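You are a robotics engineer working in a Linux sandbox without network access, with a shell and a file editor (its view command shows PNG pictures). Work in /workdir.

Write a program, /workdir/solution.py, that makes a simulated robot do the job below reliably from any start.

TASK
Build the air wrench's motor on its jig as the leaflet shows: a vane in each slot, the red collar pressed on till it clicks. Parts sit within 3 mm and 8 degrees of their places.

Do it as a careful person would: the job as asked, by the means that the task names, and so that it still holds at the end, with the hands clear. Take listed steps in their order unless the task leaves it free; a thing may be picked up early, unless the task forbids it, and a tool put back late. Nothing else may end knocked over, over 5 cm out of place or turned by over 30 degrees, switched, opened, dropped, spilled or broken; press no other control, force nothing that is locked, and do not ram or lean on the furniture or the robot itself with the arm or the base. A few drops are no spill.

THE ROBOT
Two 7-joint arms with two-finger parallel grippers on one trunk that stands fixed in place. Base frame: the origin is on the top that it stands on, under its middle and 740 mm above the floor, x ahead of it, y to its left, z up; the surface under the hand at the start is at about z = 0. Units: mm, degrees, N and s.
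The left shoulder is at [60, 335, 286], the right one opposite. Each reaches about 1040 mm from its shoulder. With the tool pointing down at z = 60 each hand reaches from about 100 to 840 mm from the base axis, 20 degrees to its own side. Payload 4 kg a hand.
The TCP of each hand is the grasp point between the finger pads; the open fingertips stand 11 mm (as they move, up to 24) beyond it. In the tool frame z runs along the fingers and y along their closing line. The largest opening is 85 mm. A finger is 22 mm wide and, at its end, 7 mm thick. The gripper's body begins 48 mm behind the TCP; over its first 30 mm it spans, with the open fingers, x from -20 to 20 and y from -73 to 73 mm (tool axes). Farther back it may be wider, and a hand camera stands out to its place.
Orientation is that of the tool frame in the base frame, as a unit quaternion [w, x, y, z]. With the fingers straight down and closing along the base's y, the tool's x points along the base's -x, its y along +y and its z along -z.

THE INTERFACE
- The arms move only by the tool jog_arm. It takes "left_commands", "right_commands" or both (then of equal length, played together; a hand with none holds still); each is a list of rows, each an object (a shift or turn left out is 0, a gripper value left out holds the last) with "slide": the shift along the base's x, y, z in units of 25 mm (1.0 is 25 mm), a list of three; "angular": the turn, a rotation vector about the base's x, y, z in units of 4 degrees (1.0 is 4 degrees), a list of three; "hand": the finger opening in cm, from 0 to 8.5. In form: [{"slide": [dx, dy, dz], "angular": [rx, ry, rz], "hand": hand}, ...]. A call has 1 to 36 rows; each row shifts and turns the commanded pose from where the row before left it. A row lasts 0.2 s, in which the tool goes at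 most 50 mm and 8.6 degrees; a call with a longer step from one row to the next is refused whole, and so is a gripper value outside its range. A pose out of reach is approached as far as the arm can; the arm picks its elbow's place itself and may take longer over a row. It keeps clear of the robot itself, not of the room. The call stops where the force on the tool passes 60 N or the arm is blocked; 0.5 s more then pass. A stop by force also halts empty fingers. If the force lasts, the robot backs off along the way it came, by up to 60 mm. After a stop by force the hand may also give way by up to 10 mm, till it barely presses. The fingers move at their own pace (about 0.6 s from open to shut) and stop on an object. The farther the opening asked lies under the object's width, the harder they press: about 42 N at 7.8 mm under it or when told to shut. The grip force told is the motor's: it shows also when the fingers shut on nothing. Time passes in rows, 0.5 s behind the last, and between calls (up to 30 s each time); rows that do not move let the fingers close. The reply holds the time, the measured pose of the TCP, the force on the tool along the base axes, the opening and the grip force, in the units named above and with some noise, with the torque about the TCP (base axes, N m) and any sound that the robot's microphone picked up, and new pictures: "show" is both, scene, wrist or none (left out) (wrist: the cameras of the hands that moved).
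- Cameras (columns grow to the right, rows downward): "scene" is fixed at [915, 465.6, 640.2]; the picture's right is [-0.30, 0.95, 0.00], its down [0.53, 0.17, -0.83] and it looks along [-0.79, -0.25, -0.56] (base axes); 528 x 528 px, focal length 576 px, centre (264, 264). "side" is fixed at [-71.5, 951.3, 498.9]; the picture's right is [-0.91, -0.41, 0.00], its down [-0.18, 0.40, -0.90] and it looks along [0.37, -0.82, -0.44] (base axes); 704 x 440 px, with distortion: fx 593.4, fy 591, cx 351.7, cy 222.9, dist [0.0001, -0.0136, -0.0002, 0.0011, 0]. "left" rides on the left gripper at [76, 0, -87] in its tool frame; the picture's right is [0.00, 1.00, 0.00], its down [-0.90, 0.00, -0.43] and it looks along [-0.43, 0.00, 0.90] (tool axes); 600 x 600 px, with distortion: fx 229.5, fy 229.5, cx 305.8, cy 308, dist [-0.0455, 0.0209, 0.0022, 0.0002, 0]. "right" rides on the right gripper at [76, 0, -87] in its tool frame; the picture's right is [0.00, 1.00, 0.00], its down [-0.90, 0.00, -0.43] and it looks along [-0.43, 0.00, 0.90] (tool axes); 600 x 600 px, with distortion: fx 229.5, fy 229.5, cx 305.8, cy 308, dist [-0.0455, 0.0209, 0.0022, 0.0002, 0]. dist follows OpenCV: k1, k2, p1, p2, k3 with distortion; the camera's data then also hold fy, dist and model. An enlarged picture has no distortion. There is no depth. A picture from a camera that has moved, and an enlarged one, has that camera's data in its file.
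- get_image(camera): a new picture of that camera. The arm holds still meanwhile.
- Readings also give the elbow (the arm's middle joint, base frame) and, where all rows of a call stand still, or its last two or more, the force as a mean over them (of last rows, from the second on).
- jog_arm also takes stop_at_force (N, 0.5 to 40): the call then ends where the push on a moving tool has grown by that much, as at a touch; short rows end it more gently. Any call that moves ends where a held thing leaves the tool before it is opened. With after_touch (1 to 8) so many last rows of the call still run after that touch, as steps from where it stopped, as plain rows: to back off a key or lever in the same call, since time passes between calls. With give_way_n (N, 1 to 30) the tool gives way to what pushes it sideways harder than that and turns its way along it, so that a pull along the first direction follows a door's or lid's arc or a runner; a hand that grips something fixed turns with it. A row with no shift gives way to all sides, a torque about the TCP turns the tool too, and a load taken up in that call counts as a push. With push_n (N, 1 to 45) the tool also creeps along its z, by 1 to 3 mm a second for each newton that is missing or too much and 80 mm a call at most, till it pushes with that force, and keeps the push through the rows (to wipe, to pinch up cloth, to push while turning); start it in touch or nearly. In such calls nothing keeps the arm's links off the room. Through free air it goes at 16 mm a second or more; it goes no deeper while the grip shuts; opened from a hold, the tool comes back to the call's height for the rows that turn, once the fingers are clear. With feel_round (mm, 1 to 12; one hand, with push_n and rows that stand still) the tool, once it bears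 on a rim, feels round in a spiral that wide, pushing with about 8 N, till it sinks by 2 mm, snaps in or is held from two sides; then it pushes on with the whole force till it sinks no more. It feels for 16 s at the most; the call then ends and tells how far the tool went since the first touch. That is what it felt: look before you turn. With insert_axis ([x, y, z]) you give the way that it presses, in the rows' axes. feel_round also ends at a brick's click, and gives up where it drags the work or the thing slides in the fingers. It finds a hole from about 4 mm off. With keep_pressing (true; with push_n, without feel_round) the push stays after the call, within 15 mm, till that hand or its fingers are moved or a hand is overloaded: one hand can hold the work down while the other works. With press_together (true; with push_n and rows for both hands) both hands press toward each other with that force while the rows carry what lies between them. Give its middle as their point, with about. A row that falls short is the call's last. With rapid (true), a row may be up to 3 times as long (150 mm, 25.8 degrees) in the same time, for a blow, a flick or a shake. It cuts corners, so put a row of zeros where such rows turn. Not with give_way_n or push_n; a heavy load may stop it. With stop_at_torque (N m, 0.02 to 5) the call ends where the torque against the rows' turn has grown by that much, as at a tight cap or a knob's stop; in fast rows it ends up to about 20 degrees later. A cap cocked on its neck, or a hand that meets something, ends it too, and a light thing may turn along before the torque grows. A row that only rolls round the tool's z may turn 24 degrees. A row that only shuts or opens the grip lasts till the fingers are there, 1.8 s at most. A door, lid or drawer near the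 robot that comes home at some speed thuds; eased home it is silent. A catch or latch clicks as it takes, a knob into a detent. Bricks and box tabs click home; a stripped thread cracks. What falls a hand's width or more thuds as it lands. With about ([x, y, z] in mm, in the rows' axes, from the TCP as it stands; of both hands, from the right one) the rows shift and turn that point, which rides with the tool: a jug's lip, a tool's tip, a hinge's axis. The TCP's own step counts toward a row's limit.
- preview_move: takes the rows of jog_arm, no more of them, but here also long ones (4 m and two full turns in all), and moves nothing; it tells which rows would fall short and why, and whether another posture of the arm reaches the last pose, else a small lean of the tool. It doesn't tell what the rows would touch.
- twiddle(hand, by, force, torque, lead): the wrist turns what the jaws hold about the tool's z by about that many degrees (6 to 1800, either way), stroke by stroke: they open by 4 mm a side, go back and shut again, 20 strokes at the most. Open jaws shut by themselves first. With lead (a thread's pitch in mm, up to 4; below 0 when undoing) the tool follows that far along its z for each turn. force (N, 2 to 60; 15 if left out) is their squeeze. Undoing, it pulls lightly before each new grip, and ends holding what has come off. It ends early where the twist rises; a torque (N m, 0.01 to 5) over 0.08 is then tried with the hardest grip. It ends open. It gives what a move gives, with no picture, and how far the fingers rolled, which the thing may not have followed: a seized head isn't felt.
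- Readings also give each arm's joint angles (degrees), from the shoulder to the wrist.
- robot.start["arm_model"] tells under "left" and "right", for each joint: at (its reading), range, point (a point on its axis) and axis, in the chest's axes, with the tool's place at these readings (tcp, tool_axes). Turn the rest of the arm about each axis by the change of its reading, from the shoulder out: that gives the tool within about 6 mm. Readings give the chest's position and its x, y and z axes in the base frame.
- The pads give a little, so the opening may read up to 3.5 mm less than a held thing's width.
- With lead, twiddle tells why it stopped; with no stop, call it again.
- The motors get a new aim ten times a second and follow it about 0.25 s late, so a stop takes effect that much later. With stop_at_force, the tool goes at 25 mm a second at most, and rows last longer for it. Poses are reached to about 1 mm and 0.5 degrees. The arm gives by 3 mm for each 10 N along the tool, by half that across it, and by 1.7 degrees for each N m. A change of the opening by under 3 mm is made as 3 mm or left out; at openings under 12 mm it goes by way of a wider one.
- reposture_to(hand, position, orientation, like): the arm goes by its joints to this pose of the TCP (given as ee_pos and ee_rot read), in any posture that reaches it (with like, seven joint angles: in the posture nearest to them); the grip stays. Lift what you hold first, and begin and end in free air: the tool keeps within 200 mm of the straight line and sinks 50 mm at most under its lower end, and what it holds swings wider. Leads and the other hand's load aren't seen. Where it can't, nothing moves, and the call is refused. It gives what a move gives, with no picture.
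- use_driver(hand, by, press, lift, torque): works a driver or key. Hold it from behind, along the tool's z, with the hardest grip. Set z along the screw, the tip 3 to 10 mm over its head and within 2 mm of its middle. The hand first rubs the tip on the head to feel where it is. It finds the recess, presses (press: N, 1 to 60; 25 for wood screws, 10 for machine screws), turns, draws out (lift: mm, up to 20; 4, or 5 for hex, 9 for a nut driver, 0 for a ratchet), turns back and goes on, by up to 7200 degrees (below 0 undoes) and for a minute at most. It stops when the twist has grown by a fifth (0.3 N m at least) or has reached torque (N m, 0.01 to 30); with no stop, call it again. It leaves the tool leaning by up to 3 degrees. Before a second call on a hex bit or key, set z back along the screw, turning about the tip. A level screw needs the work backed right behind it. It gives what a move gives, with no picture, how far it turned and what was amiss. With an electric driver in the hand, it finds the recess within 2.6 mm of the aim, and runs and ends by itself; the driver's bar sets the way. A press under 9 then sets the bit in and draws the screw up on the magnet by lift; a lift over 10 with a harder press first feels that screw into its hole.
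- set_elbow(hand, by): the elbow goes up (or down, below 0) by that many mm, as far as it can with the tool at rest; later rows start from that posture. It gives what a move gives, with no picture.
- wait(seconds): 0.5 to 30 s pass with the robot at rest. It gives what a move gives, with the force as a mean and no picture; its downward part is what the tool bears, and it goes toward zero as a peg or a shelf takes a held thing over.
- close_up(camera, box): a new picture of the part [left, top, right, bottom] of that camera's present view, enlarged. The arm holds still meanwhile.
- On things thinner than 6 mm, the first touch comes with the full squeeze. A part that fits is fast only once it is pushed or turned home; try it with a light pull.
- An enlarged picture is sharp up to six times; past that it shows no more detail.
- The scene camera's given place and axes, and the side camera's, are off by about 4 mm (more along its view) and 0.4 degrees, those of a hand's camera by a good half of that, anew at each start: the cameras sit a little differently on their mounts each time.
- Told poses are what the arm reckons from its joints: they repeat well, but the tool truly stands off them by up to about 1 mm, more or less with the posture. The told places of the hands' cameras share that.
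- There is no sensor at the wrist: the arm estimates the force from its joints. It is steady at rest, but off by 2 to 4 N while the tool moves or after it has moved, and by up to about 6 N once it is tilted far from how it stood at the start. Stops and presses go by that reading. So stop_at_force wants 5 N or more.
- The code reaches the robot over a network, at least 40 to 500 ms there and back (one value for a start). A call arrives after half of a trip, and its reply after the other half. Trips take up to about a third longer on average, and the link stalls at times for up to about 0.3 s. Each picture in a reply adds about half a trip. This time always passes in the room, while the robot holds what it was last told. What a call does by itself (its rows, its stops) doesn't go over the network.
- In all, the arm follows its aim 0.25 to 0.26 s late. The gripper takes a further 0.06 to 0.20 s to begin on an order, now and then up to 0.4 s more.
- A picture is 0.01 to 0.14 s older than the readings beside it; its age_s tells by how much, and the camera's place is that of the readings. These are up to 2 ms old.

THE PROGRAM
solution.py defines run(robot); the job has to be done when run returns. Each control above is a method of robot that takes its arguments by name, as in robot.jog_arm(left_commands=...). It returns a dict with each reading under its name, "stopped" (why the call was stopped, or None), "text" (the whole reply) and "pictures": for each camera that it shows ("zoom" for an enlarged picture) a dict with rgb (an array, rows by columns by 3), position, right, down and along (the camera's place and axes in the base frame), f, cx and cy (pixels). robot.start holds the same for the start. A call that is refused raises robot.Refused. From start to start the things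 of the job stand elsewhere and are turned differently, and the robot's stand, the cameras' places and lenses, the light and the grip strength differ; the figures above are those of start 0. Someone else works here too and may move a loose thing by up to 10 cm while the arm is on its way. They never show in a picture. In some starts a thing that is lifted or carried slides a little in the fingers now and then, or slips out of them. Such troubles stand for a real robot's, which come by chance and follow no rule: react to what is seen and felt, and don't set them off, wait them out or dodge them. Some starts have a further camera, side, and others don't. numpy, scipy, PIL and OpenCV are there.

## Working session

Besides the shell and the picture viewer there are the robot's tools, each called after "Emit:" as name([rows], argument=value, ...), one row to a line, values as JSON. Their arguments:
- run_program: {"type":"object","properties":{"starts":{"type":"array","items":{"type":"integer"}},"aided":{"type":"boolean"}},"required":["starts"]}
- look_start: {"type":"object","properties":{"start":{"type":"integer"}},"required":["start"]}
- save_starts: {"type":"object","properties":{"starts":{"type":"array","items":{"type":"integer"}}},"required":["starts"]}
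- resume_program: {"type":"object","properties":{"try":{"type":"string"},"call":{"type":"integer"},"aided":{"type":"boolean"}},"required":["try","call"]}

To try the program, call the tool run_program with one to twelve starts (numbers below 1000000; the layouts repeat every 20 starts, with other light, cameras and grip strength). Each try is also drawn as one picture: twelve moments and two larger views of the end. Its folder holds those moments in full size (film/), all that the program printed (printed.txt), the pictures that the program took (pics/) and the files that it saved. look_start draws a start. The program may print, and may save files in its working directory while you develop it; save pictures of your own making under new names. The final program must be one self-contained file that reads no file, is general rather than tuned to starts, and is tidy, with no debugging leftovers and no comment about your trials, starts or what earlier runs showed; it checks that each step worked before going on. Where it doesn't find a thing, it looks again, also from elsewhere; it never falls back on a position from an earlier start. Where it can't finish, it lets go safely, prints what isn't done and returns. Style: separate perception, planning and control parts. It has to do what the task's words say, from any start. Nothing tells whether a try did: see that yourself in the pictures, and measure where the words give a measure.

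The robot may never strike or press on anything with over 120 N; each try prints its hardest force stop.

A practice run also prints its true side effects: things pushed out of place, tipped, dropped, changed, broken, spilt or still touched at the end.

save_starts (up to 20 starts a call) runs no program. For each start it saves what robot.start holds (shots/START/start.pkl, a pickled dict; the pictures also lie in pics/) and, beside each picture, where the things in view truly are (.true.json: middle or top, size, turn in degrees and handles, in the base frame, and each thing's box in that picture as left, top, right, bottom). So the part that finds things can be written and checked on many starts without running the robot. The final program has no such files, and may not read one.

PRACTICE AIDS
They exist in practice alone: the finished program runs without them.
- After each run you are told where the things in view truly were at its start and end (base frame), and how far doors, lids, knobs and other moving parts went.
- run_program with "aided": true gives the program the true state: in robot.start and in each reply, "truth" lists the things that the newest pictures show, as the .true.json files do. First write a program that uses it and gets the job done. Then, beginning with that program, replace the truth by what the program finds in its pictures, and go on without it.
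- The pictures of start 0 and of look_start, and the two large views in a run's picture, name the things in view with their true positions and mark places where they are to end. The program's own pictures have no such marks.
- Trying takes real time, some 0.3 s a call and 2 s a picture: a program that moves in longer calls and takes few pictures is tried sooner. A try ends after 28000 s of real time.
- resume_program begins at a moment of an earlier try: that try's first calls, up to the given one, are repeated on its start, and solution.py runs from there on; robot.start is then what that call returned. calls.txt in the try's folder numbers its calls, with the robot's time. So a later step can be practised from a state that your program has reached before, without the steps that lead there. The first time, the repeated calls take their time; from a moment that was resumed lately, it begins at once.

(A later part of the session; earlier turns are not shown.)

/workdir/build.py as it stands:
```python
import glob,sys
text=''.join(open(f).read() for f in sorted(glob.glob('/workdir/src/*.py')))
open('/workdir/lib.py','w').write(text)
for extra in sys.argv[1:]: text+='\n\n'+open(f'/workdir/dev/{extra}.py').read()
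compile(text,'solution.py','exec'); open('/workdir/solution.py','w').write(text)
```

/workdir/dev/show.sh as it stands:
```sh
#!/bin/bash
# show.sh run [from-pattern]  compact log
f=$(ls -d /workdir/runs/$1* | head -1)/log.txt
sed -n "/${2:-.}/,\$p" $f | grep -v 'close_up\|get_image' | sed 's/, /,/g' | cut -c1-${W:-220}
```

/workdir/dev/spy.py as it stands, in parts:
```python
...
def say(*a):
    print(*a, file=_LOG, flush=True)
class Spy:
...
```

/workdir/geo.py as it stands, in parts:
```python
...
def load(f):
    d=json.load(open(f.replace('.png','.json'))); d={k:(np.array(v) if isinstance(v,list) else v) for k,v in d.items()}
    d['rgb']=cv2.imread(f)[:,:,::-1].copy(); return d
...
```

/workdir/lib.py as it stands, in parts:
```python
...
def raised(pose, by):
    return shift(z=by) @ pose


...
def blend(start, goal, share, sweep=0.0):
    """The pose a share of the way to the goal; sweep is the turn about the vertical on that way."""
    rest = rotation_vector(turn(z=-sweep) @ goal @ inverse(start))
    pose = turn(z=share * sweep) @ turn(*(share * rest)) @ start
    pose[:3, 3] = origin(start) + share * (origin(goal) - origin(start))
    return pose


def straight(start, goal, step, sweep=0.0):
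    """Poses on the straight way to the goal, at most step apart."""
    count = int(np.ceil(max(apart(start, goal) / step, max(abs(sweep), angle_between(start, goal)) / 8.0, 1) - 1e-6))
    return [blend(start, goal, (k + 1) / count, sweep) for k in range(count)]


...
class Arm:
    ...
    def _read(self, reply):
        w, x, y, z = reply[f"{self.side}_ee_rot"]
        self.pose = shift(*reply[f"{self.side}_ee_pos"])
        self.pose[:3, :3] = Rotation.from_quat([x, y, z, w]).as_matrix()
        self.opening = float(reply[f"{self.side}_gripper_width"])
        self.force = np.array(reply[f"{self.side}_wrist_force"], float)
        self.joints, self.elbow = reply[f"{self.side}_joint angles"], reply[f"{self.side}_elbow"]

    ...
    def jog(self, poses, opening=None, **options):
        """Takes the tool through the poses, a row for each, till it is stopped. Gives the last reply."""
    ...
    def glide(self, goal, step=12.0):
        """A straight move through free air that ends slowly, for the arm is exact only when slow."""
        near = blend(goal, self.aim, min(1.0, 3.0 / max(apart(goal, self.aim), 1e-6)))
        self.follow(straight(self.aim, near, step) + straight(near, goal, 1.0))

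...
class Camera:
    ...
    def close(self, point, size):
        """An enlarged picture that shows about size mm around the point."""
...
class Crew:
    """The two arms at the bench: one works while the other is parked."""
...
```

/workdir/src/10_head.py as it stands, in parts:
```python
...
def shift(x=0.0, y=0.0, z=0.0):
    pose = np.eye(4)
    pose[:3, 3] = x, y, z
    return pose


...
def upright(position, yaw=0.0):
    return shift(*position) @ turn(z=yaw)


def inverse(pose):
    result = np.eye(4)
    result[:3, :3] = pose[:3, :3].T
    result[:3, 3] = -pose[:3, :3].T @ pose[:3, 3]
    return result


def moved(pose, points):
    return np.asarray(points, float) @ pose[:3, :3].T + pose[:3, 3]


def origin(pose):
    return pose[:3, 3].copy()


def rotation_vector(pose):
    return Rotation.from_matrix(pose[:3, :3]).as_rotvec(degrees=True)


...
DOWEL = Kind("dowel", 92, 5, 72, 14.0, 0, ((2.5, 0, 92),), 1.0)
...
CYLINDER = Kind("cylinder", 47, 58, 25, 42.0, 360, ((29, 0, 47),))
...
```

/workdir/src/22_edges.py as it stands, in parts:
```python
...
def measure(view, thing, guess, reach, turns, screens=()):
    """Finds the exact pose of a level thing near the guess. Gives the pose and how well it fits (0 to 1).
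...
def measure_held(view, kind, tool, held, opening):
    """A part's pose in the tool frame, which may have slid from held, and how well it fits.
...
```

View /workdir/start0/pics/000_scene.png

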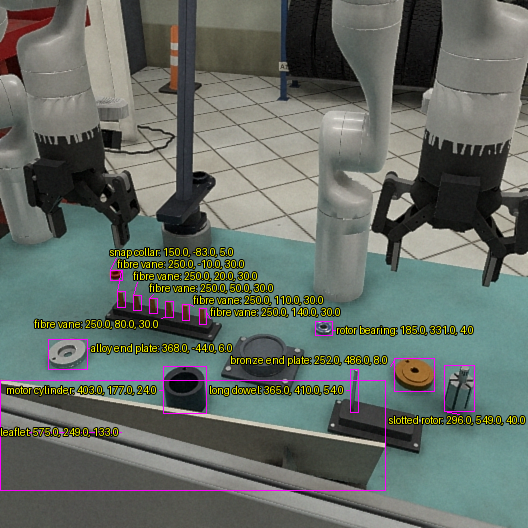

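View /workdir/start0/pics/000_right.png

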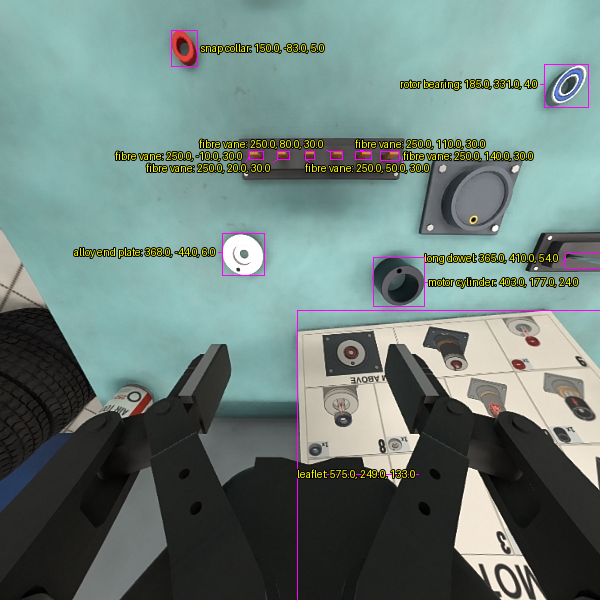

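```bash
cd /workdir && W=200 dev/show.sh 013 '== dowel' | head -120; W=260 dev/show.sh 014
```

```text
== dowel right 0.7198404526064706
  #37 t51.5 r n5  1.9 [315.4,160.2,137.0] F [-0.3,-1.6,-1.2] w 19.6 0.0 q [79,44,30,78,-23,64,-76]  
pick [314.22 160.54   8.  ] 0.0 1.0 truth [315. 160.   8.] 0.0
  #39 t53.2 r n4   [314.3,160.7,129.8] F [0.8,1.2,1.2] w 19.6 0.1 q [79,44,30,79,-23,63,-76]  
  #40 t55.6 r n9 {'stop_at_force': 7.0}  [314.1,160.7,104.3] F [0.3,-0.1,-0.6] w 19.6 0.0 q [79,46,29,81,-24,59,-75]  
  #41 t56.8 r n1  0.0 [314.1,160.7,104.5] F [0.2,-0.2,-0.5] w 4.8 30.7 q [79,46,29,81,-24,59,-75]  
held [ 0.05  0.32 96.5 ]
  #43 t59.2 r n8   [313.8,161.1,129.7] F [0.0,-1.2,-1.1] w 4.8 29.5 q [80,44,31,80,-24,62,-75]  
  #45 t61.9 r n9   [266.8,9.3,224.0] F [0.8,-1.6,0.2] w 4.8 29.8 q [86,19,37,104,-12,62,-75]  
  #46 t63.2 r n3   [267.7,9.6,138.9] F [3.2,-1.9,0.1] w 4.8 29.6 q [82,26,32,111,-19,47,-70]  
jig [244.24  10.55   0.  ] 0.1548231340225783 0.8392686247825623
  #49 t64.7 r n2   [266.6,10.5,138.9] F [1.4,-1.1,-0.5] w 4.8 29.8 q [82,26,32,111,-19,48,-70]  
  #50 t66.1 r n4   [266.2,10.7,129.4] F [1.7,-0.6,1.0] w 4.8 30.0 q [82,27,32,112,-19,46,-69]  
  #52 t68.9 r n13 {'stop_at_force': 7.0}  [267.4,10.8,121.5] F [1.9,-2.2,-3.7] w 4.8 29.6 q [81,28,31,112,-20,45,-69] stopped in row 10 (right hand): TOUCH 
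insert False [267.81  10.68  25.  ] [267.24  10.61  14.  ]
  #54 t71.7 r n10 {'stop_at_force': 20}  [268.0,11.0,114.7] F [0.6,-3.7,12.7] w 4.8 29.5 q [80,29,30,113,-21,44,-67]  
pushed [268.14  11.35  18.2 ]
  #55 t73.7 r n1  1.4 [267.8,10.6,114.7] F [2.1,-2.1,0.4] w 14.0 0.1 q [80,29,30,113,-21,44,-68]  
  #56 t75.7 r n7   [267.2,10.4,151.0] F [2.0,-1.5,-0.1] w 14.0 0.0 q [82,25,32,110,-17,50,-71]  
  #58 t76.9 r n1  0.0 [267.1,10.3,150.8] F [1.9,-1.5,0.0] w 0.0 26.7 q [82,25,32,110,-17,50,-71]  
  #59 t78.1 r n3   [267.7,10.9,153.4] F [0.5,-0.8,0.7] w 0.0 27.2 q [82,25,32,110,-17,50,-71]  
  #60 t82.3 r n17 {'stop_at_force': 7.0}  [267.4,11.0,134.0] F [1.5,-1.2,1.7] w 0.0 22.9 q [81,27,31,111,-19,47,-69] stopped in row 17 (right hand): TOUCH 
top 109.5604487197168
  #61 t85.0 r n10 {'push_n': 25}  [269.0,13.2,129.3] F [-0.5,-1.9,23.9] w 0.0 23.5 q [81,27,31,112,-19,45,-69]  
press 25 False 104.86044871971681
  #62 t87.0 r n7   [265.4,8.3,159.2] F [2.2,-1.2,1.6] w 0.0 27.1 q [82,24,32,109,-16,51,-72]  
  #63 t88.2 r n3   [267.2,10.7,170.3] F [0.4,-1.9,-0.1] w 0.0 26.9 q [82,23,32,108,-15,53,-72]  
TRUTH [('long dowel',[268.0,10.0,60.0],-87.0,1,[14.0,106.0])]
  #66 t95.2 r n27   [149.8,-681.9,219.2] F [-0.5,-1.4,0.1] w 0.0 26.4 q [-24,24,72,110,-26,65,-49]  
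  #67 t96.8 set_elbow 24.738293541134453 [149.6,-681.8,218.8] q [-34,18,53,110,-16,60,-60] 
== bronze end plate left 5.504474251658896
  #69 t102.2 l n23  7.2 [373.8,333.5,140.0] F [-0.3,-0.3,1.3] w 72.4 0.2 q [-4,16,-4,124,2,40,24]  
  #70 t103.4 l n3   [373.7,333.6,45.5] F [-0.8,-0.9,-1.2] w 72.4 0.0 q [-3,30,-3,130,4,20,23]  
pick [369.56 336.48   0.  ] -205.6845334606486 0.6171708703041077 truth [369. 336.   0.] -205.00000000000003
  #72 t105.1 l n4   [373.0,334.2,37.3] F [-0.3,-1.2,0.2] w 72.4 0.0 q [-2,31,-2,131,4,18,22]  
  #73 t106.9 l n6 {'stop_at_force': 7.0}  [373.4,334.2,25.7] F [-0.5,-1.4,0.1] w 72.4 0.1 q [-2,33,-2,131,4,16,22]  
  #74 t108.7 l n1  0.0 [373.4,334.4,25.5] F [0.4,-1.9,-0.3] w 58.0 32.5 q [-2,33,-2,132,4,15,22]  
held [-4.46 -0.13 25.49]
  #76 t111.1 l n8   [373.5,334.6,50.7] F [-1.6,-0.3,-3.4] w 58.0 32.6 q [-3,29,-3,131,4,20,23]  
  #78 t116.8 l n24   [301.6,10.9,154.0] F [-0.6,2.3,-3.1] w 58.0 32.8 q [20,31,-46,107,27,53,101]  
  #79 t118.3 set_elbow 18.62796718932009 [302.0,10.8,154.4] q [32,26,-29,108,16,50,112] 
  #80 t119.1 l n1   [302.0,10.1,143.5] F [-0.1,-1.1,-2.7] w 58.0 32.6 q [32,27,-28,108,16,48,111]  
jig [245.22  10.08   0.  ] 0.21158614498450845 0.9082770347595215
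pin [268.66  10.66  14.  ] 1.0 [268.22  10.16  14.  ]
  #84 t122.1 l n8   [241.2,10.3,143.3] F [-0.2,-0.6,-2.5] w 58.0 32.8 q [37,24,-30,114,16,45,104]  
  #85 t123.5 l n4   [241.7,10.7,134.9] F [0.5,-0.9,-2.4] w 58.0 33.1 q [38,25,-30,115,17,44,103]  
  #87 t131.3 l n35 {'stop_at_force': 7.0}  [241.2,10.0,55.6] F [-1.5,-0.1,-1.1] w 58.0 32.8 q [44,34,-23,120,25,30,95]  
insert True [245.6   10.06  30.11] [245.22  10.08  30.  ]
  #88 t132.8 l n1  6.7 [241.2,9.9,55.6] F [-1.6,0.2,1.0] w 67.6 0.0 q [44,34,-23,120,25,31,95]  
  #89 t136.0 l n13   [241.8,10.4,149.7] F [0.7,-2.6,0.7] w 67.6 0.2 q [37,23,-30,114,16,47,104]  
TRUTH [('long dowel',[269.0,11.0,60.0],-87.0,1,[14.0,106.0]),('bronze end plate',[245.0,10.0,38.0],-90.0,0,[30.0,45.0])]
== rotor left 0.4774793055921156
  #92 t143.0 l n27  2.6 [323.2,-37.2,144.8] F [-1.4,-1.4,0.0] w 26.0 0.0 q [72,31,26,100,-17,52,-72]  
  #93 t143.8 l n1   [323.7,-37.8,118.2] F [-1.7,-0.8,-0.5] w 26.0 0.0 q [71,33,25,102,-18,49,-70]  
pick [323.38 -37.43   0.  ] -173.27152403068425 0.39471563696861267 truth [323. -38.   0.] -177.0
  #95 t145.5 l n4   [323.4,-37.0,110.0] F [-1.4,-1.9,-0.9] w 26.0 0.1 q [72,34,26,102,-19,48,-73]  
  #96 t147.9 l n9 {'stop_at_force': 7.0}  [323.5,-36.6,85.5] F [-1.6,0.4,0.2] w 26.0 0.0 q [70,36,24,104,-20,44,-72]  
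  #97 t149.2 l n1  0.0 [322.9,-37.6,85.8] F [-2.1,1.2,-0.6] w 12.0 32.7 q [71,37,24,104,-21,44,-72]  
held [ 0.33  0.1  85.8 ]
  #99 t151.6 l n8   [323.5,-36.9,110.4] F [-2.1,-0.9,-2.8] w 12.0 32.5 q [72,34,26,102,-19,48,-74]  
  #101 t154.2 l n9   [219.4,9.6,214.1] F [-0.1,-0.6,-3.1] w 12.0 33.1 q [79,13,19,111,-5,57,-58]  
  #102 t155.1 l n1   [219.8,9.9,205.4] F [-0.9,1.0,-2.7] w 12.0 32.9 q [79,14,19,112,-5,55,-58]  
base [245.27  10.43  30.  ] 0.48550555489308067 0.8802428245544434
  #105 t157.2 l n5   [244.9,10.3,205.0] F [-1.5,-1.6,-2.9] w 12.0 32.8 q [77,15,22,110,-7,56,-52]  
  #106 t159.6 l n9   [244.9,10.2,133.6] F [1.4,-1.0,-5.6] w 12.0 32.6 q [75,22,20,116,-11,43,-49]  
  #108 t163.0 l n12 {'stop_at_force': 7.0}  [244.9,10.0,118.8] F [-1.0,-1.0,-0.2] w 12.0 32.5 q [74,24,19,117,-12,40,-48] stopped in row 12 (left hand): TOUCH 
insert False [245.05  10.    33.  ] [245.27  10.43  33.  ]
  #109 t164.1 l n1  2.1 [244.8,10.0,118.8] F [0.0,-0.6,1.0] w 21.2 0.1 q [74,24,19,118,-12,40,-48]  
  #110 t165.9 l n6   [244.5,10.3,149.8] F [0.8,-2.3,0.6] w 21.2 0.1 q [76,20,20,115,-9,45,-50]  
TRUTH [('long dowel',[269.0,11.0,60.0],-87.0,1,[14.0,106.0]),('bronze end plate',[245.0,10.0,38.0],-90.0,0,[30.0,45.0]),('slotted rotor',[245.0,10.0,73.0],56.0,0,[33.0,113.0])]
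  #113 t173.5 l n28   [155.7,683.1,219.9] F [-0.8,-0.3,-0.1] w 21.2 0.0 q [-25,23,68,110,-24,64,-34]  
  #114 t174.9 set_elbow 19.56954161135411 [155.6,683.0,220.2] q [-35,17,52,109,-16,61,-43] 
== cylinder right 3.6765934993630696
  #116 t183.0 r n36  7.2 [387.1,-170.3,175.2] F [0.1,-2.6,-1.7] w 72.4 0.1 q [28,17,3,113,-2,51,-59]  
  #117 t187.3 r n18  7.2 [215.8,354.0,153.9] F [1.0,0.6,-1.9] w 72.4 0.1 q [76,68,-9,18,8,94,-54]  
  #118 t188.5 r n3   [216.8,354.2,78.8] F [2.5,-2.2,-1.4] w 72.4 0.1 q [75,69,-9,30,8,82,-54]  
pick [215.45 354.19   0.  ] -140.97012300980805 0.7263419032096863 truth [216. 354.   0.] -140.0
  #120 t190.2 r n4   [214.7,354.2,69.0] F [-0.7,-2.0,-0.1] w 72.4 0.1 q [75,70,-8,31,8,80,-56]  
  #121 t192.7 r n9 {'stop_at_force': 7.0}  [214.7,354.5,45.0] F [2.5,-2.2,-1.9] w 72.4 0.1 q [75,71,-8,32,8,77,-56]  
  #122 t194.9 r n1  0.0 [215.3,354.6,44.6] F [0.8,-1.2,-2.9] w 58.0 32.8 q [75,71,-8,33,8,77,-56]  
held [ 0.15  0.48 44.6 ]
  #124 t198.1 r n8   [215.0,354.3,70.2] F [2.3,-0.5,-5.4] w 58.0 32.6 q [75,69,-8,31,8,80,-56]  
  #126 t203.3 r n22   [304.4,-6.3,173.5] F [2.5,0.7,-5.1] w 58.0 33.0 q [20,30,-47,104,26,57,86]  
  #127 t204.8 set_elbow 17.857824125375828 [303.9,-6.3,172.9] q [31,25,-30,105,16,54,96] 
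  #128 t205.6 r n1   [304.7,-5.6,162.2] F [1.8,0.9,-4.7] w 58.0 33.1 q [31,26,-30,106,17,52,96]  
base [244.4   10.04  33.  ] 35.79573202228134 0.5840746760368347
pin [268.88  11.67  14.  ] 1.0 [268.22  10.16  14.  ]
  #132 t208.5 r n8   [245.4,11.6,161.7] F [1.5,-0.2,-5.5] w 58.0 33.1 q [38,25,-31,109,17,51,87]  
  #133 t210.0 r n4   [245.0,11.6,153.8] F [1.0,0.3,-4.8] w 58.0 32.8 q [39,25,-31,110,17,49,86]  
  #135 t215.1 r n36 {'stop_at_force': 7.0}  [244.3,10.9,137.3] F [1.3,-3.1,-5.5] w 58.0 32.9 q [40,27,-30,111,19,46,85] stopped in row 21 (right hand): TOUCH 
insert False [244.32  10.83  92.7 ] [245.22  10.08  42.  ]
  #137 t217.4 r n36 {'stop_at_force': 20}  [243.6,10.9,136.5] F [0.0,-1.0,-3.5] w 58.0 33.3 q [39,27,-30,112,19,46,85] stopped in row 8 (right hand): TOUCH 
pushed [243.55  10.93  91.9 ]
  #1 wait {'seconds': 0.5}
[('long dowel',[268.0,10.0,60.0],-87.0,1,[14.0,106.0]),('bronze end plate',[245.0,10.0,38.0],-90.0,0,[30.0,45.0]),('slotted rotor',[245.0,10.0,73.0],56.0,0,[33.0,113.0]),('motor cylinder',[244.0,11.0,116.0],-89.0,6,[88.0,143.0])]
  #5 t220.8 r n5   [245.4,10.6,138.4] F [1.5,-1.7,-4.0] w 58.0 32.3 q [39,27,-30,111,19,47,85]  
[('long dowel',[269.0,10.0,60.0],-86.0,1,[14.0,106.0]),('bronze end plate',[245.0,10.0,38.0],-90.0,0,[30.0,45.0]),('slotted rotor',[245.0,10.0,73.0],56.0,0,[33.0,113.0]),('motor cylinder',[245.0,10.0,117.0],-89.0,6,[90.0,145.0])]
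  #7 t223.7 r n24 {'stop_at_force': 7.0}  [244.4,10.8,136.3] F [1.0,0.3,-3.2] w 58.0 32.4 q [39,27,-30,111,19,46,85] stopped in row 11 (right hand): TOUCH 
[('long dowel',[269.0,10.0,60.0],-86.0,1,[14.0,106.0]),('bronze end plate',[245.0,10.0,38.0],-90.0,0,[30.0,45.0]),('slotted rotor',[245.0,10.0,73.0],56.0,0,[33.0,113.0]),('motor cylinder',[244.0,11.0,116.0],-89.0,6,[88.0,143.0])]
  #9 t225.5 r n5   [245.6,10.2,138.6] F [0.3,-0.1,-5.0] w 58.0 33.1 q [39,27,-30,111,19,47,85]  
[('long dowel',[269.0,10.0,60.0],-86.0,1,[14.0,106.0]),('bronze end plate',[245.0,10.0,38.0],-90.0,0,[30.0,45.0]),('slotted rotor',[245.0,10.0,73.0],56.0,0,[33.0,113.0]),('motor cylinder',[245.0,10.0,118.0],-89.0,6,[91.0,145.0])]
  #11 t227.9 r n24 {'stop_at_force': 7.0}  [246.2,10.6,137.7] F [-0.8,-0.2,-3.8] w 58.0 32.8 q [39,27,-30,111,19,47,85] stopped in row 8 (right hand): TOUCH 
[('long dowel',[269.0,10.0,60.0],-86.0,2,[14.0,106.0]),('bronze end plate',[245.0,10.0,38.0],-90.0,0,[30.0,45.0]),('slotted rotor',[245.0,10.0,73.0],56.0,0,[33.0,113.0]),('motor cylinder',[246.0,11.0,117.0],-89.0,6,[90.0,144.0])]
  #13 t229.7 r n5   [246.2,9.4,139.9] F [-0.2,-1.1,-4.6] w 58.0 33.4 q [39,27,-31,111,19,47,86]  
[('long dowel',[269.0,10.0,60.0],-86.0,2,[14.0,106.0]),('bronze end plate',[245.0,10.0,38.0],-90.0,0,[30.0,45.0]),('slotted rotor',[245.0,10.0,73.0],56.0,0,[33.0,113.0]),('motor cylinder',[246.0,9.0,119.0],-89.0,6,[92.0,146.0])]
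  #15 t232.9 r n24 {'stop_at_force': 7.0}  [245.8,9.9,137.7] F [-0.8,-2.5,-2.0] w 58.0 33.2 q [39,27,-30,111,19,47,85] stopped in row 12 (right hand): TOUCH 
[('long dowel',[269.0,10.0,60.0],-85.0,2,[14.0,106.0]),('bronze end plate',[245.0,10.0,38.0],-90.0,0,[30.0,45.0]),('slotted rotor',[245.0,10.0,73.0],56.0,0,[33.0,113.0]),('motor cylinder',[245.0,10.0,117.0],-89.0,6,[90.0,144.0])]
  #17 t234.6 r n36 {'stop_at_force': 7.0}  [246.0,10.2,137.5] F [-0.1,-1.5,-2.1] w 58.0 32.7 q [39,27,-31,111,19,46,85] stopped in row 4 (right hand): TOUCH 
[('long dowel',[269.0,10.0,60.0],-85.0,2,[14.0,106.0]),('bronze end plate',[245.0,10.0,38.0],-90.0,0,[30.0,45.0]),('slotted rotor',[245.0,10.0,73.0],56.0,0,[33.0,113.0]),('motor cylinder',[246.0,10.0,117.0],-89.0,6,[90.0,144.0])]
```

```bash
cd /workdir && (python3 /tmp/p1.py 0 1 2 3 4 5 6 7 8 9 > /tmp/pa.txt 2>&1 & python3 /tmp/p1.py 10 11 12 13 14 15 16 17 18 19 > /tmp/pb.txt 2>&1; wait); cat /tmp/pa.txt /tmp/pb.txt
```

```text
0 dowe:l1 bron:l12 roto:l1 cyli:r2 vane:r24^ vane:r24^ vane:r10 vane:l12 vane:r10 vane:r12 allo:r3 bear:r10/l10 coll:l7 6s
1 dowe:l1 bron:r5 roto:l9/l10 cyli:l1 vane:r24^ vane:r23^ vane:r9 vane:l11 vane:r9 vane:l12 allo:l3 bear:l4 coll:l12/l10 6s
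2 dowe:l1 bron:r10/l10 roto:r11/l10 cyli:r1 vane:r23^ vane:r23^ vane:r9 vane:l11 vane:r9 vane:l12 allo:l3 bear:l5 coll:l6 5s
3 dowe:r1 bron:l6 roto:l0 cyli:r3 vane:r24^ vane:l25^ vane:l12 vane:l10 vane:l12 vane:l11 allo:r5 bear:r5 coll:l15/l20 5s
4 dowe:r1 bron:r10/l10 roto:r0 cyli:r6/l10 vane:r24^ vane:r25^ vane:r10 vane:l11 vane:l13 vane:l12 allo:r3 bear:r4 coll:l7 5s
5 dowe:r1 bron:l15/l10 roto:l0 cyli:r8/l10 vane:r24^ vane:l25^ vane:l12 vane:l10 vane:l12 vane:l11 allo:r4 bear:r4 coll:r6 5s
6 dowe:r1 bron:r9 roto:r0 cyli:r1 vane:r24^ vane:l25^ vane:l12 vane:l10 vane:l12 vane:l11 allo:l5 bear:l5 coll:l7 6s
7 dowe:l1 bron:r10/l10 roto:r0 cyli:r1 vane:r23^ vane:r23^ vane:r9 vane:l11 vane:r9 vane:l12 allo:l3 bear:r5 coll:r6 6s
8 dowe:l1 bron:l17/l20 roto:l1 cyli:l3 vane:r25^ vane:r24^ vane:r10 vane:l12 vane:r10 vane:r12 allo:r3 bear:r10/l10 coll:r6 5s
9 dowe:r1 bron:r12/l10 roto:r0 cyli:r1 vane:r24^ vane:l25^ vane:l12 vane:l10 vane:l12 vane:l11 allo:l3 bear:l5 coll:l6 5s
10 dowe:l1 bron:r6 roto:l3 cyli:l1 vane:r24^ vane:r23^ vane:r9 vane:l11 vane:r9 vane:l12 allo:l3 bear:l10/l10 coll:l6 6s
11 dowe:l1 bron:NONE roto:r1 cyli:r1 vane:r23^ vane:r23^ vane:r9 vane:l11 vane:r9 vane:l12 allo:l3 bear:l4 coll:l6 6s
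12 dowe:l1 bron:l5 roto:l0 cyli:l1 vane:r25^ vane:r24^ vane:r10 vane:r10 vane:r12 vane:r12 allo:r3 bear:l7 coll:r12/l10 6s
13 dowe:l1 bron:r5 roto:l8/l10 cyli:r1 vane:r23^ vane:r23^ vane:r9 vane:l11 vane:r9 vane:l12 allo:l3 bear:l4 coll:r6 6s
14 dowe:r1 bron:r4 roto:r6/l10 cyli:r0 vane:r24^ vane:l25^ vane:l12 vane:l10 vane:l12 vane:l11 allo:r3 bear:l11/l10 coll:r6 5s
15 dowe:r1 bron:r13/l10 roto:r0 cyli:r1 vane:r24^ vane:l25^ vane:l12 vane:l10 vane:l12 vane:l11 allo:l3 bear:l10/l10 coll:r7 5s
16 dowe:r1 bron:l18/l30 roto:r2 cyli:r1 vane:r24^ vane:l25^ vane:l12 vane:l10 vane:l12 vane:l11 allo:r9/l10 bear:l10/l10 coll:r6 5s
17 dowe:r1 bron:r5 roto:r2 cyli:r6/l10 vane:r24^ vane:l25^ vane:l12 vane:l10 vane:l12 vane:l11 allo:l11/l10 bear:l4 coll:l7 5s
18 dowe:l1 bron:r6 roto:l1 cyli:r12/l20 vane:r23^ vane:r23^ vane:r9 vane:l11 vane:r9 vane:l12 allo:r8/l10 bear:r5 coll:r6 6s
19 dowe:r1 bron:r9/l10 roto:r0 cyli:r10/l20 vane:r24^ vane:l25^ vane:l12 vane:l10 vane:l12 vane:l11 allo:l3 bear:l4 coll:l12/l10 5s
```

```bash
cd /workdir && cat >> dev/spy.py <<'EOF'
def revive(robot, start, folder):
    import pickle
    robot.start = pickle.load(open(f"/workdir/shots/{start}/start.pkl", "rb"))
    crew = Crew(robot); reply = robot.wait(seconds=0.5)
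    for side, arm in crew.arms.items():
        arm._read(reply); arm.aim = arm.pose; arm.camera.correction = np.load(f"/workdir/runs/{folder}/cal_{side}.npy")
    return crew
EOF
cat > dev/x.py <<'EOF'
def run(robot):
    robot=Spy(robot); crew=revive(robot,3,'013_start3'); arm=crew.arms['right']; cam=arm.camera
    H=inverse(arm.pose)@upright([245.3,11.6,109.2],0); H[1,3]=0
    def look():
        nonlocal H
        v=cam.close(origin(arm.pose@H@shift(z=25)),100); H,f=measure_held(v,CYLINDER,arm.pose,H,58); P=arm.pose@H
        say('HELD',origin(H),'part',origin(P),rotation_vector(P),round(f,2),'hole',moved(P,[23,0,0]),[(t['name'][:6],t['centre'],t['tilt']) for t in robot.last_truth if t['centre'][2]>40 and t['centre'][0]<280])
    look()
    for k in range(10):
        arm.jog(straight(arm.aim,raised(arm.aim,-2),.5)+[raised(arm.aim,-2)]*2); look()
EOF
python3 build.py spy x; sed -n 128,137p runs/013_start3/calls.txt | cut -c1-200
```

```text
128 205.6 s jog_arm
129 205.7 s close_up
130 205.9 s close_up
131 206.2 s close_up
132 208.5 s jog_arm
133 210.0 s jog_arm
134 210.1 s close_up
135 215.1 s jog_arm
136 215.2 s close_up
137 217.4 s jog_arm
```

Emit:
resume_program(try="013_start3", call=133, aided=true)

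```text
start 3: the program ran to its end; ended at 233 s after 22 calls; force stops 0; side effects: vm cylinder is still touched; picture: runs/015_start3/film.png
truly, at the start (base frame, mm): long dowel middle [315.0, 160.0, 54.0], turned -90.0 degrees; bronze end plate middle [369.0, 336.0, 8.0], turned 65.0 degrees; slotted rotor middle [323.0, -38.0, 40.0], turned 93.0 degrees; motor cylinder middle [216.0, 354.0, 24.0], turned 130.0 degrees; fibre vane middle [200.0, -110.0, 30.0], turned -90.0 degrees; fibre vane middle [200.0, -140.0, 30.0], turned -90.0 degrees; fibre vane middle [200.0, -170.0, 30.0], turned -90.0 degrees; fibre vane middle [200.0, -200.0, 30.0], turned -90.0 degrees; fibre vane middle [200.0, -230.0, 30.0], turned -90.0 degrees; alloy end plate middle [325.0, -339.0, 6.0], turned -102.0 degrees; rotor bearing middle [379.0, 89.0, 4.0], turned -138.0 degrees; snap collar middle [34.0, -212.0, 5.0], turned -56.0 degrees; leaflet middle [533.0, -1.0, 133.0], turned -92.0 degrees; tool oil tin middle [607.0, -550.0, 55.0], turned -76.0 degrees
truly, at the end (base frame, mm): long dowel middle [269.0, 11.0, 60.0], turned -86.0 degrees; bronze end plate middle [245.0, 10.0, 38.0], turned -90.0 degrees; slotted rotor middle [245.0, 10.0, 73.0], turned 55.0 degrees; motor cylinder middle [245.0, 13.0, 118.0], turned -89.0 degrees; fibre vane middle [200.0, -110.0, 30.0], turned -90.0 degrees; fibre vane middle [200.0, -140.0, 30.0], turned -90.0 degrees; fibre vane middle [200.0, -170.0, 30.0], turned -90.0 degrees; fibre vane middle [200.0, -200.0, 30.0], turned -90.0 degrees; fibre vane middle [200.0, -230.0, 30.0], turned -90.0 degrees; fibre vane middle [200.0, -260.0, 30.0], turned -90.0 degrees; alloy end plate middle [325.0, -339.0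, 6.0], turned -102.0 degrees; rotor bearing middle [379.0, 89.0, 4.0], turned -138.0 degrees; snap collar middle [34.0, -212.0, 5.0], turned -56.0 degrees; leaflet middle [533.0, -1.0, 133.0], turned -92.0 degrees
```

```bash
cd /workdir && W=330 dev/show.sh 015; ls runs/015_start3/pics | tail -30
```

```text
  #1 wait {'seconds': 0.5}
HELD [ 0.86 -0.09 45.02] part [244.23  12.01 108.67] [-0.15 -0.8   1.34] 1.0 hole [267.22  12.55 108.99] [('long d',[269.0,11.0,60.0],1),('slotte',[245.0,10.0,73.0],0),('motor ',[244.0,12.0,133.0],0)]
  #3 t213.4 r n6   [244.9,12.0,152.0] F [0.1,-0.4,-4.0] w 58.0 33.1 q [39,26,-31,110,18,49,86]  
HELD [ 0.74 -0.11 45.13] part [244.33  12.06 106.87] [-0.12 -0.88  1.46] 0.96 hole [267.32  12.65 107.22] [('long d',[269.0,11.0,60.0],1),('slotte',[245.0,10.0,73.0],0),('motor ',[244.0,12.0,131.0],0)]
  #5 t215.6 r n6   [245.1,11.7,150.2] F [1.5,-1.0,-4.7] w 58.0 32.4 q [39,26,-31,110,18,49,86]  
HELD [ 0.77  0.3  45.1 ] part [244.62  12.17 105.1 ] [-0.22 -1.15  1.47] 0.96 hole [267.6   12.76 105.56] [('long d',[269.0,10.0,60.0],1),('slotte',[245.0,10.0,73.0],0),('motor ',[244.0,12.0,129.0],0)]
  #7 t217.7 r n6   [245.0,12.2,149.0] F [1.2,-0.6,0.4] w 58.0 32.5 q [39,26,-31,110,18,48,86]  
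HELD [-0.49 -0.06 44.95] part [245.81  11.97 104.06] [-0.84 -3.46  1.53] 0.97 hole [268.76  12.59 105.44] [('long d',[269.0,10.0,60.0],2),('slotte',[245.0,10.0,73.0],0),('motor ',[245.0,12.0,128.0],3)]
  #9 t219.9 r n6   [244.9,11.7,147.3] F [1.1,0.0,-2.0] w 58.0 32.9 q [39,26,-31,110,18,48,86]  
HELD [-2.16  0.06 44.89] part [247.27  11.17 102.43] [-1.89 -6.69  1.18] 1.0 hole [270.11  11.69 105.1 ] [('long d',[270.0,10.0,60.0],3),('slotte',[245.0,10.0,73.0],0),('motor ',[245.0,12.0,126.0],7)]
  #11 t222.1 r n6   [245.6,11.5,144.0] F [0.1,0.5,-4.8] w 58.0 32.4 q [39,26,-30,111,18,48,86]  
HELD [-3.37 -0.02 44.49] part [249.03  10.6   99.52] [-2.82 -9.52  1.49] 1.0 hole [271.7   11.29 103.31] [('long d',[270.0,10.0,60.0],2),('slotte',[245.0,10.0,73.0],0),('motor ',[245.0,11.0,123.0],10)]
  #13 t224.3 r n6   [245.6,11.4,141.7] F [0.9,0.3,-4.8] w 58.0 32.5 q [39,27,-30,111,18,47,86]  
HELD [-3.55 -0.04 44.49] part [249.2   10.44  97.23] [-2.87 -9.49  1.29] 0.98 hole [271.88  11.05 101.01] [('long d',[270.0,10.0,60.0],3),('slotte',[245.0,10.0,73.0],0),('motor ',[245.0,11.0,121.0],10)]
  #15 t226.5 r n6   [245.5,11.5,140.1] F [1.7,-0.7,-5.1] w 58.0 32.7 q [39,27,-30,111,18,47,86]  
HELD [-3.32 -0.12 44.58] part [248.95  10.5   95.54] [-2.86 -9.41  1.12] 1.0 hole [271.63  11.04  99.29] [('long d',[270.0,10.0,60.0],3),('slotte',[245.0,10.0,73.0],0),('motor ',[245.0,11.0,119.0],10)]
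  #17 t228.7 r n6   [245.6,11.8,139.5] F [1.3,-0.7,-0.5] w 58.0 32.5 q [39,27,-30,111,19,47,85]  
HELD [-3.34 -0.2  44.71] part [249.06  10.8   94.81] [-2.79 -9.54  0.96] 1.0 hole [271.73  11.28  98.62] [('long d',[270.0,10.0,60.0],3),('slotte',[245.0,10.0,73.0],0),('motor ',[245.0,12.0,119.0],10)]
  #19 t230.8 r n6   [244.7,12.0,139.3] F [-0.7,-1.1,3.1] w 58.0 32.9 q [40,27,-30,111,19,46,85]  
HELD [-3.66 -0.08 44.87] part [248.6   11.13  94.46] [-2.68 -9.86  1.31] 0.96 hole [271.26  11.74  98.38] [('long d',[269.0,11.0,60.0],2),('slotte',[245.0,10.0,73.0],0),('motor ',[245.0,12.0,118.0],10)]
  #21 t233.0 r n6   [244.7,12.8,138.8] F [-1.8,-1.4,8.9] w 58.0 32.5 q [40,27,-30,111,19,46,85]  
HELD [-3.77 -0.07 44.61] part [248.61  11.83  94.21] [-2.74 -9.83  1.42] 1.0 hole [271.26  12.49  98.12] [('long d',[269.0,11.0,60.0],3),('slotte',[245.0,10.0,73.0],0),('motor ',[245.0,13.0,118.0],10)]
162_zoom.json
162_zoom.png
164_zoom.json
164_zoom.png
167_zoom.json
167_zoom.png
169_zoom.json
169_zoom.png
171_zoom.json
171_zoom.png
173_zoom.json
173_zoom.png
175_zoom.json
175_zoom.png
177_zoom.json
177_zoom.png
180_zoom.json
180_zoom.png
182_zoom.json
182_zoom.png
184_zoom.json
184_zoom.png
```

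```bash
cd /workdir && cat > dev/x.py <<'EOF'
def run(robot):
    robot=Spy(robot); crew=revive(robot,3,'013_start3'); arm=crew.arms['right']; cam=arm.camera
    H=inverse(arm.pose)@upright([245.3,11.6,109.2],0); H[1,3]=0
    def look(tag):
        nonlocal H
        v=cam.close(origin(arm.pose@H@shift(z=25)),100); H,f=measure_held(v,CYLINDER,arm.pose,H,58); P=arm.pose@H
        say(tag,'HELD',origin(H),rotation_vector(P),round(f,2),'hole',moved(P,[23,0,0]),[(t['name'][:6],t['centre'],t['tilt']) for t in robot.last_truth if t['centre'][2]>40 and t['centre'][0]<280])
    look('start')
    pin=upright([268.9,11.7,14])
    for off in ((0,0),(-.6,0),(.6,0),(-1.1,0),(1.1,0),(0,1.1),(0,-1.1),(-1.5,0),(1.5,0),(0,1.6)):
        E=lambda z: upright([*(origin(pin)[:2]+off),z])@shift(-23)@inverse(H)
        arm.glide(E(113)); arm.glide(shift(*(-62*E(113)[:3,0]*[1,1,0]))@E(113),20)
        v=cam.close(origin(pin)+[0,0,92],30); pin,f=measure(v,DOWEL,pin,5,(0,)); say('PIN',origin(pin),f)
        look('back')
        arm.glide(E(113),20)
        for z in (110.5,108.5,107):
            err=origin(arm.pose@H@shift(23))-origin(E(z)@H@shift(23)); err[2]=0
            arm.aim=blend(arm.aim,arm.pose,.0); g=E(z); g[:2,3]=arm.aim[:2,3]-.7*err[:2]
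            arm.jog(straight(arm.aim,g,.5))
            say('   err',origin(arm.pose@H@shift(23))-origin(pin))
        arm.jog(straight(arm.aim,raised(arm.aim,-4),.5)); say('   OFF',off,'err',origin(arm.pose@H@shift(23))-origin(pin)); look('in')
        arm.jog(straight(arm.aim,raised(arm.aim,6),1)); arm.aim=arm.pose
EOF
python3 build.py spy x
```

```text
(no output)
```

Emit:
resume_program(try="013_start3", call=133, aided=true)

```text
start 3: the program ran to its end; ended at 361 s after 112 calls; force stops 0; side effects: vm cylinder is still touched; picture: runs/016_start3/film.png
truly, at the start (base frame, mm): long dowel middle [315.0, 160.0, 54.0], turned -90.0 degrees; bronze end plate middle [369.0, 336.0, 8.0], turned 65.0 degrees; slotted rotor middle [323.0, -38.0, 40.0], turned 93.0 degrees; motor cylinder middle [216.0, 354.0, 24.0], turned 130.0 degrees; fibre vane middle [200.0, -110.0, 30.0], turned -90.0 degrees; fibre vane middle [200.0, -140.0, 30.0], turned -90.0 degrees; fibre vane middle [200.0, -170.0, 30.0], turned -90.0 degrees; fibre vane middle [200.0, -200.0, 30.0], turned -90.0 degrees; fibre vane middle [200.0, -230.0, 30.0], turned -90.0 degrees; alloy end plate middle [325.0, -339.0, 6.0], turned -102.0 degrees; rotor bearing middle [379.0, 89.0, 4.0], turned -138.0 degrees; snap collar middle [34.0, -212.0, 5.0], turned -56.0 degrees; leaflet middle [533.0, -1.0, 133.0], turned -92.0 degrees; tool oil tin middle [607.0, -550.0, 55.0], turned -76.0 degrees
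truly, at the end (base frame, mm): long dowel middle [269.0, 10.0, 60.0], turned -87.0 degrees; bronze end plate middle [245.0, 10.0, 38.0], turned -90.0 degrees; slotted rotor middle [245.0, 10.0, 73.0], turned 56.0 degrees; motor cylinder middle [246.0, 12.0, 134.0], turned -90.0 degrees; fibre vane middle [200.0, -110.0, 30.0], turned -90.0 degrees; fibre vane middle [200.0, -140.0, 30.0], turned -90.0 degrees; fibre vane middle [200.0, -170.0, 30.0], turned -90.0 degrees; fibre vane middle [200.0, -200.0, 30.0], turned -90.0 degrees; fibre vane middle [200.0, -230.0, 30.0], turned -90.0 degrees; fibre vane middle [200.0, -260.0, 30.0], turned -90.0 degrees; alloy end plate middle [325.0, -339.0, 6.0], turned -102.0 degrees; rotor bearing middle [379.0, 89.0, 4.0], turned -138.0 degrees; snap collar middle [34.0, -212.0, 5.0], turned -56.0 degrees; leaflet middle [533.0, -1.0, 133.0], turned -92.0 degrees
```

```bash
cd /workdir && W=250 dev/show.sh 016 | grep -v '^  #' | sed "s/('slotte[^)]*),//"
```

```text
start HELD [ 0.86 -0.09 45.03] [-0.15 -0.77  1.3 ] 1.0 hole [267.22  12.53 108.98] [('long d',[269.0,11.0,60.0],1),('motor ',[244.0,12.0,133.0],0)]
PIN [268.91  11.47  14.  ] 1.0
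back HELD [ 0.73 -0.16 45.57] [ 0.03 -0.23  0.08] 1.0 hole [328.69  -5.97 113.03] [('long d',[269.0,11.0,60.0],1),('slotte',[245.0,10.0,73.0],0)]
   err [ 0.9  -0.17 96.39]
   err [ 0.09 -0.58 94.03]
   err [ 0.49  0.32 93.33]
   OFF (0,0) err [ 0.3   0.01 89.04]
in HELD [ 0.73 -0.06 45.1 ] [ 0.07 -0.03  0.04] 0.95 hole [269.24  11.6  103.42] [('long d',[268.0,11.0,60.0],1),('motor ',[246.0,11.0,128.0],1)]
PIN [268.92  11.63  14.  ] 1.0
back HELD [ 0.96 -0.13 44.75] [ 0.05  0.11 -0.01] 1.0 hole [327.7   -5.99 113.32] [('long d',[268.0,11.0,60.0],1),('slotte',[245.0,10.0,73.0],0)]
   err [-1.13 -0.14 96.76]
   err [-0.13 -0.74 95.06]
   err [-0.93 -0.04 93.36]
   OFF (-0.6,0) err [-0.73  0.06 89.36]
in HELD [ 1.04  0.11 45.06] [-0.02 -0.06 -0.  ] 0.95 hole [268.17  11.95 103.07] [('long d',[268.0,11.0,60.0],1),('motor ',[246.0,12.0,127.0],1)]
PIN [268.24  11.54  14.  ] 1.0
back HELD [ 1.08 -0.14 45.75] [0.06 0.09 0.  ] 0.98 hole [329.08  -5.59 113.13] [('long d',[268.0,11.0,60.0],1),('slotte',[245.0,10.0,73.0],0)]
   err [ 0.64 -0.41 96.78]
   err [ 0.54 -0.41 94.48]
   err [ 1.13  0.38 93.92]
   OFF (0.6,0) err [ 0.94  0.59 88.88]
in HELD [ 0.91 -0.02 44.93] [ 0.01  0.07 -0.08] 1.0 hole [269.37  12.17 103.75] [('long d',[268.0,11.0,60.0],1),('motor ',[246.0,12.0,128.0],1)]
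PIN [268.21  12.01  14.  ] 1.0
back HELD [ 1.18  0.04 45.26] [-0.1  -0.28  0.08] 0.96 hole [326.49  -6.16 111.66] [('long d',[268.0,11.0,60.0],1),('slotte',[245.0,10.0,73.0],0)]
   err [-0.62  0.32 96.06]
   err [-1.62 -0.18 94.56]
   err [-1.42 -0.08 92.36]
   OFF (-1.1,0) err [-0.82  0.22 88.56]
in HELD [ 1.15 -0.13 44.94] [-0.12 -0.26 -0.01] 0.96 hole [267.36  12.03 102.87] [('long d',[268.0,11.0,60.0],1),('motor ',[245.0,12.0,127.0],1)]
PIN [267.76  11.84  14.  ] 1.0
back HELD [ 0.82  0.12 45.01] [0.19 0.24 0.02] 1.0 hole [328.92  -4.88 113.01] [('long d',[268.0,11.0,60.0],1),('slotte',[245.0,10.0,73.0],0)]
   err [ 1.87  0.67 96.61]
   err [ 1.17 -0.13 94.81]
   err [ 1.47 -0.33 93.01]
   OFF (1.1,0) err [ 1.17 -0.23 89.31]
in HELD [ 1.05  0.07 45.29] [ 0.12  0.1  -0.13] 0.96 hole [268.69  11.58 103.09] [('long d',[268.0,11.0,60.0],1),('motor ',[246.0,11.0,127.0],1)]
PIN [267.91  11.76  14.  ] 1.0
back HELD [ 1.04 -0.01 45.  ] [-0.11 -0.22 -0.07] 0.99 hole [327.01  -4.31 113.59] [('long d',[268.0,11.0,60.0],1),('slotte',[245.0,10.0,73.0],0)]
   err [ 0.39  1.42 97.09]
   err [-0.51  1.52 94.69]
   err [ 0.39  1.02 93.49]
   OFF (0,1.1) err [ 0.29  0.72 89.39]
in HELD [ 1.06  0.25 44.71] [-0.05 -0.3   0.01] 0.99 hole [268.26  12.77 103.72] [('long d',[268.0,11.0,60.0],1),('motor ',[246.0,12.0,128.0],1)]
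PIN [267.91  12.38  14.  ] 1.0
back HELD [ 0.72  0.08 45.14] [-0.03  0.17  0.02] 0.98 hole [328.18  -7.23 112.4 ] [('long d',[268.0,11.0,60.0],1),('slotte',[245.0,10.0,73.0],0)]
   err [ 0.27 -0.82 97.1 ]
   err [ 0.17 -1.22 94.5 ]
   err [ 0.17 -1.02 92.9 ]
   OFF (0,-1.1) err [ 0.36 -0.83 88.95]
in HELD [ 0.89  0.01 45.3 ] [-0.06  0.2  -0.05] 0.98 hole [268.09  11.51 102.73] [('long d',[268.0,11.0,60.0],1),('motor ',[245.0,11.0,127.0],1)]
PIN [267.73  11.91  14.  ] 1.0
back HELD [ 0.85 -0.07 45.07] [-0.05  0.29 -0.07] 0.95 hole [325.92  -4.97 112.63] [('long d',[268.0,11.0,60.0],1),('slotte',[245.0,10.0,73.0],0)]
   err [-1.42 -0.19 96.47]
   err [-1.52 -0.39 94.67]
   err [-1.41 -0.38 92.53]
   OFF (-1.5,0) err [-0.95  0.27 90.8 ]
in HELD [ 0.21  0.02 45.14] [-0.74 -2.29 -0.  ] 0.97 hole [267.39  12.11 105.58] [('long d',[269.0,10.0,60.0],1),('motor ',[244.0,12.0,129.0],2)]
PIN [269.05  10.57  14.  ] 1.0
back HELD [-0.07 -0.27 45.11] [-0.28 -0.29  0.18] 1.0 hole [329.45  -4.73 113.65] [('long d',[269.0,10.0,60.0],1),('slotte',[245.0,10.0,73.0],0)]
   err [ 1.86  0.22 96.94]
   err [ 1.35  0.23 94.54]
   err [ 1.45  0.03 92.74]
   OFF (1.5,0) err [ 1.15  0.03 89.34]
in HELD [-0.29  0.23 45.02] [-0.1  -0.    0.21] 0.92 hole [270.55  11.03 103.43] [('long d',[269.0,10.0,60.0],1),('motor ',[248.0,11.0,128.0],1)]
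PIN [269.69  10.7   14.  ] 1.0
back HELD [-0.56 -0.   45.68] [-0.01  0.09 -0.42] 1.0 hole [327.72  -6.02 112.72] [('long d',[269.0,10.0,60.0],1),('slotte',[245.0,10.0,73.0],0)]
   err [ 0.02  2.16 96.67]
   err [ 0.62  1.26 94.67]
   err [-0.69  1.47 92.76]
   OFF (0,1.6) err [-0.51  1.44 90.94]
in HELD [-0.29  0.16 44.89] [-0.14 -0.29  0.11] 0.96 hole [269.    12.39 105.76] [('long d',[269.0,10.0,60.0],2),('motor ',[246.0,12.0,130.0],1)]
```

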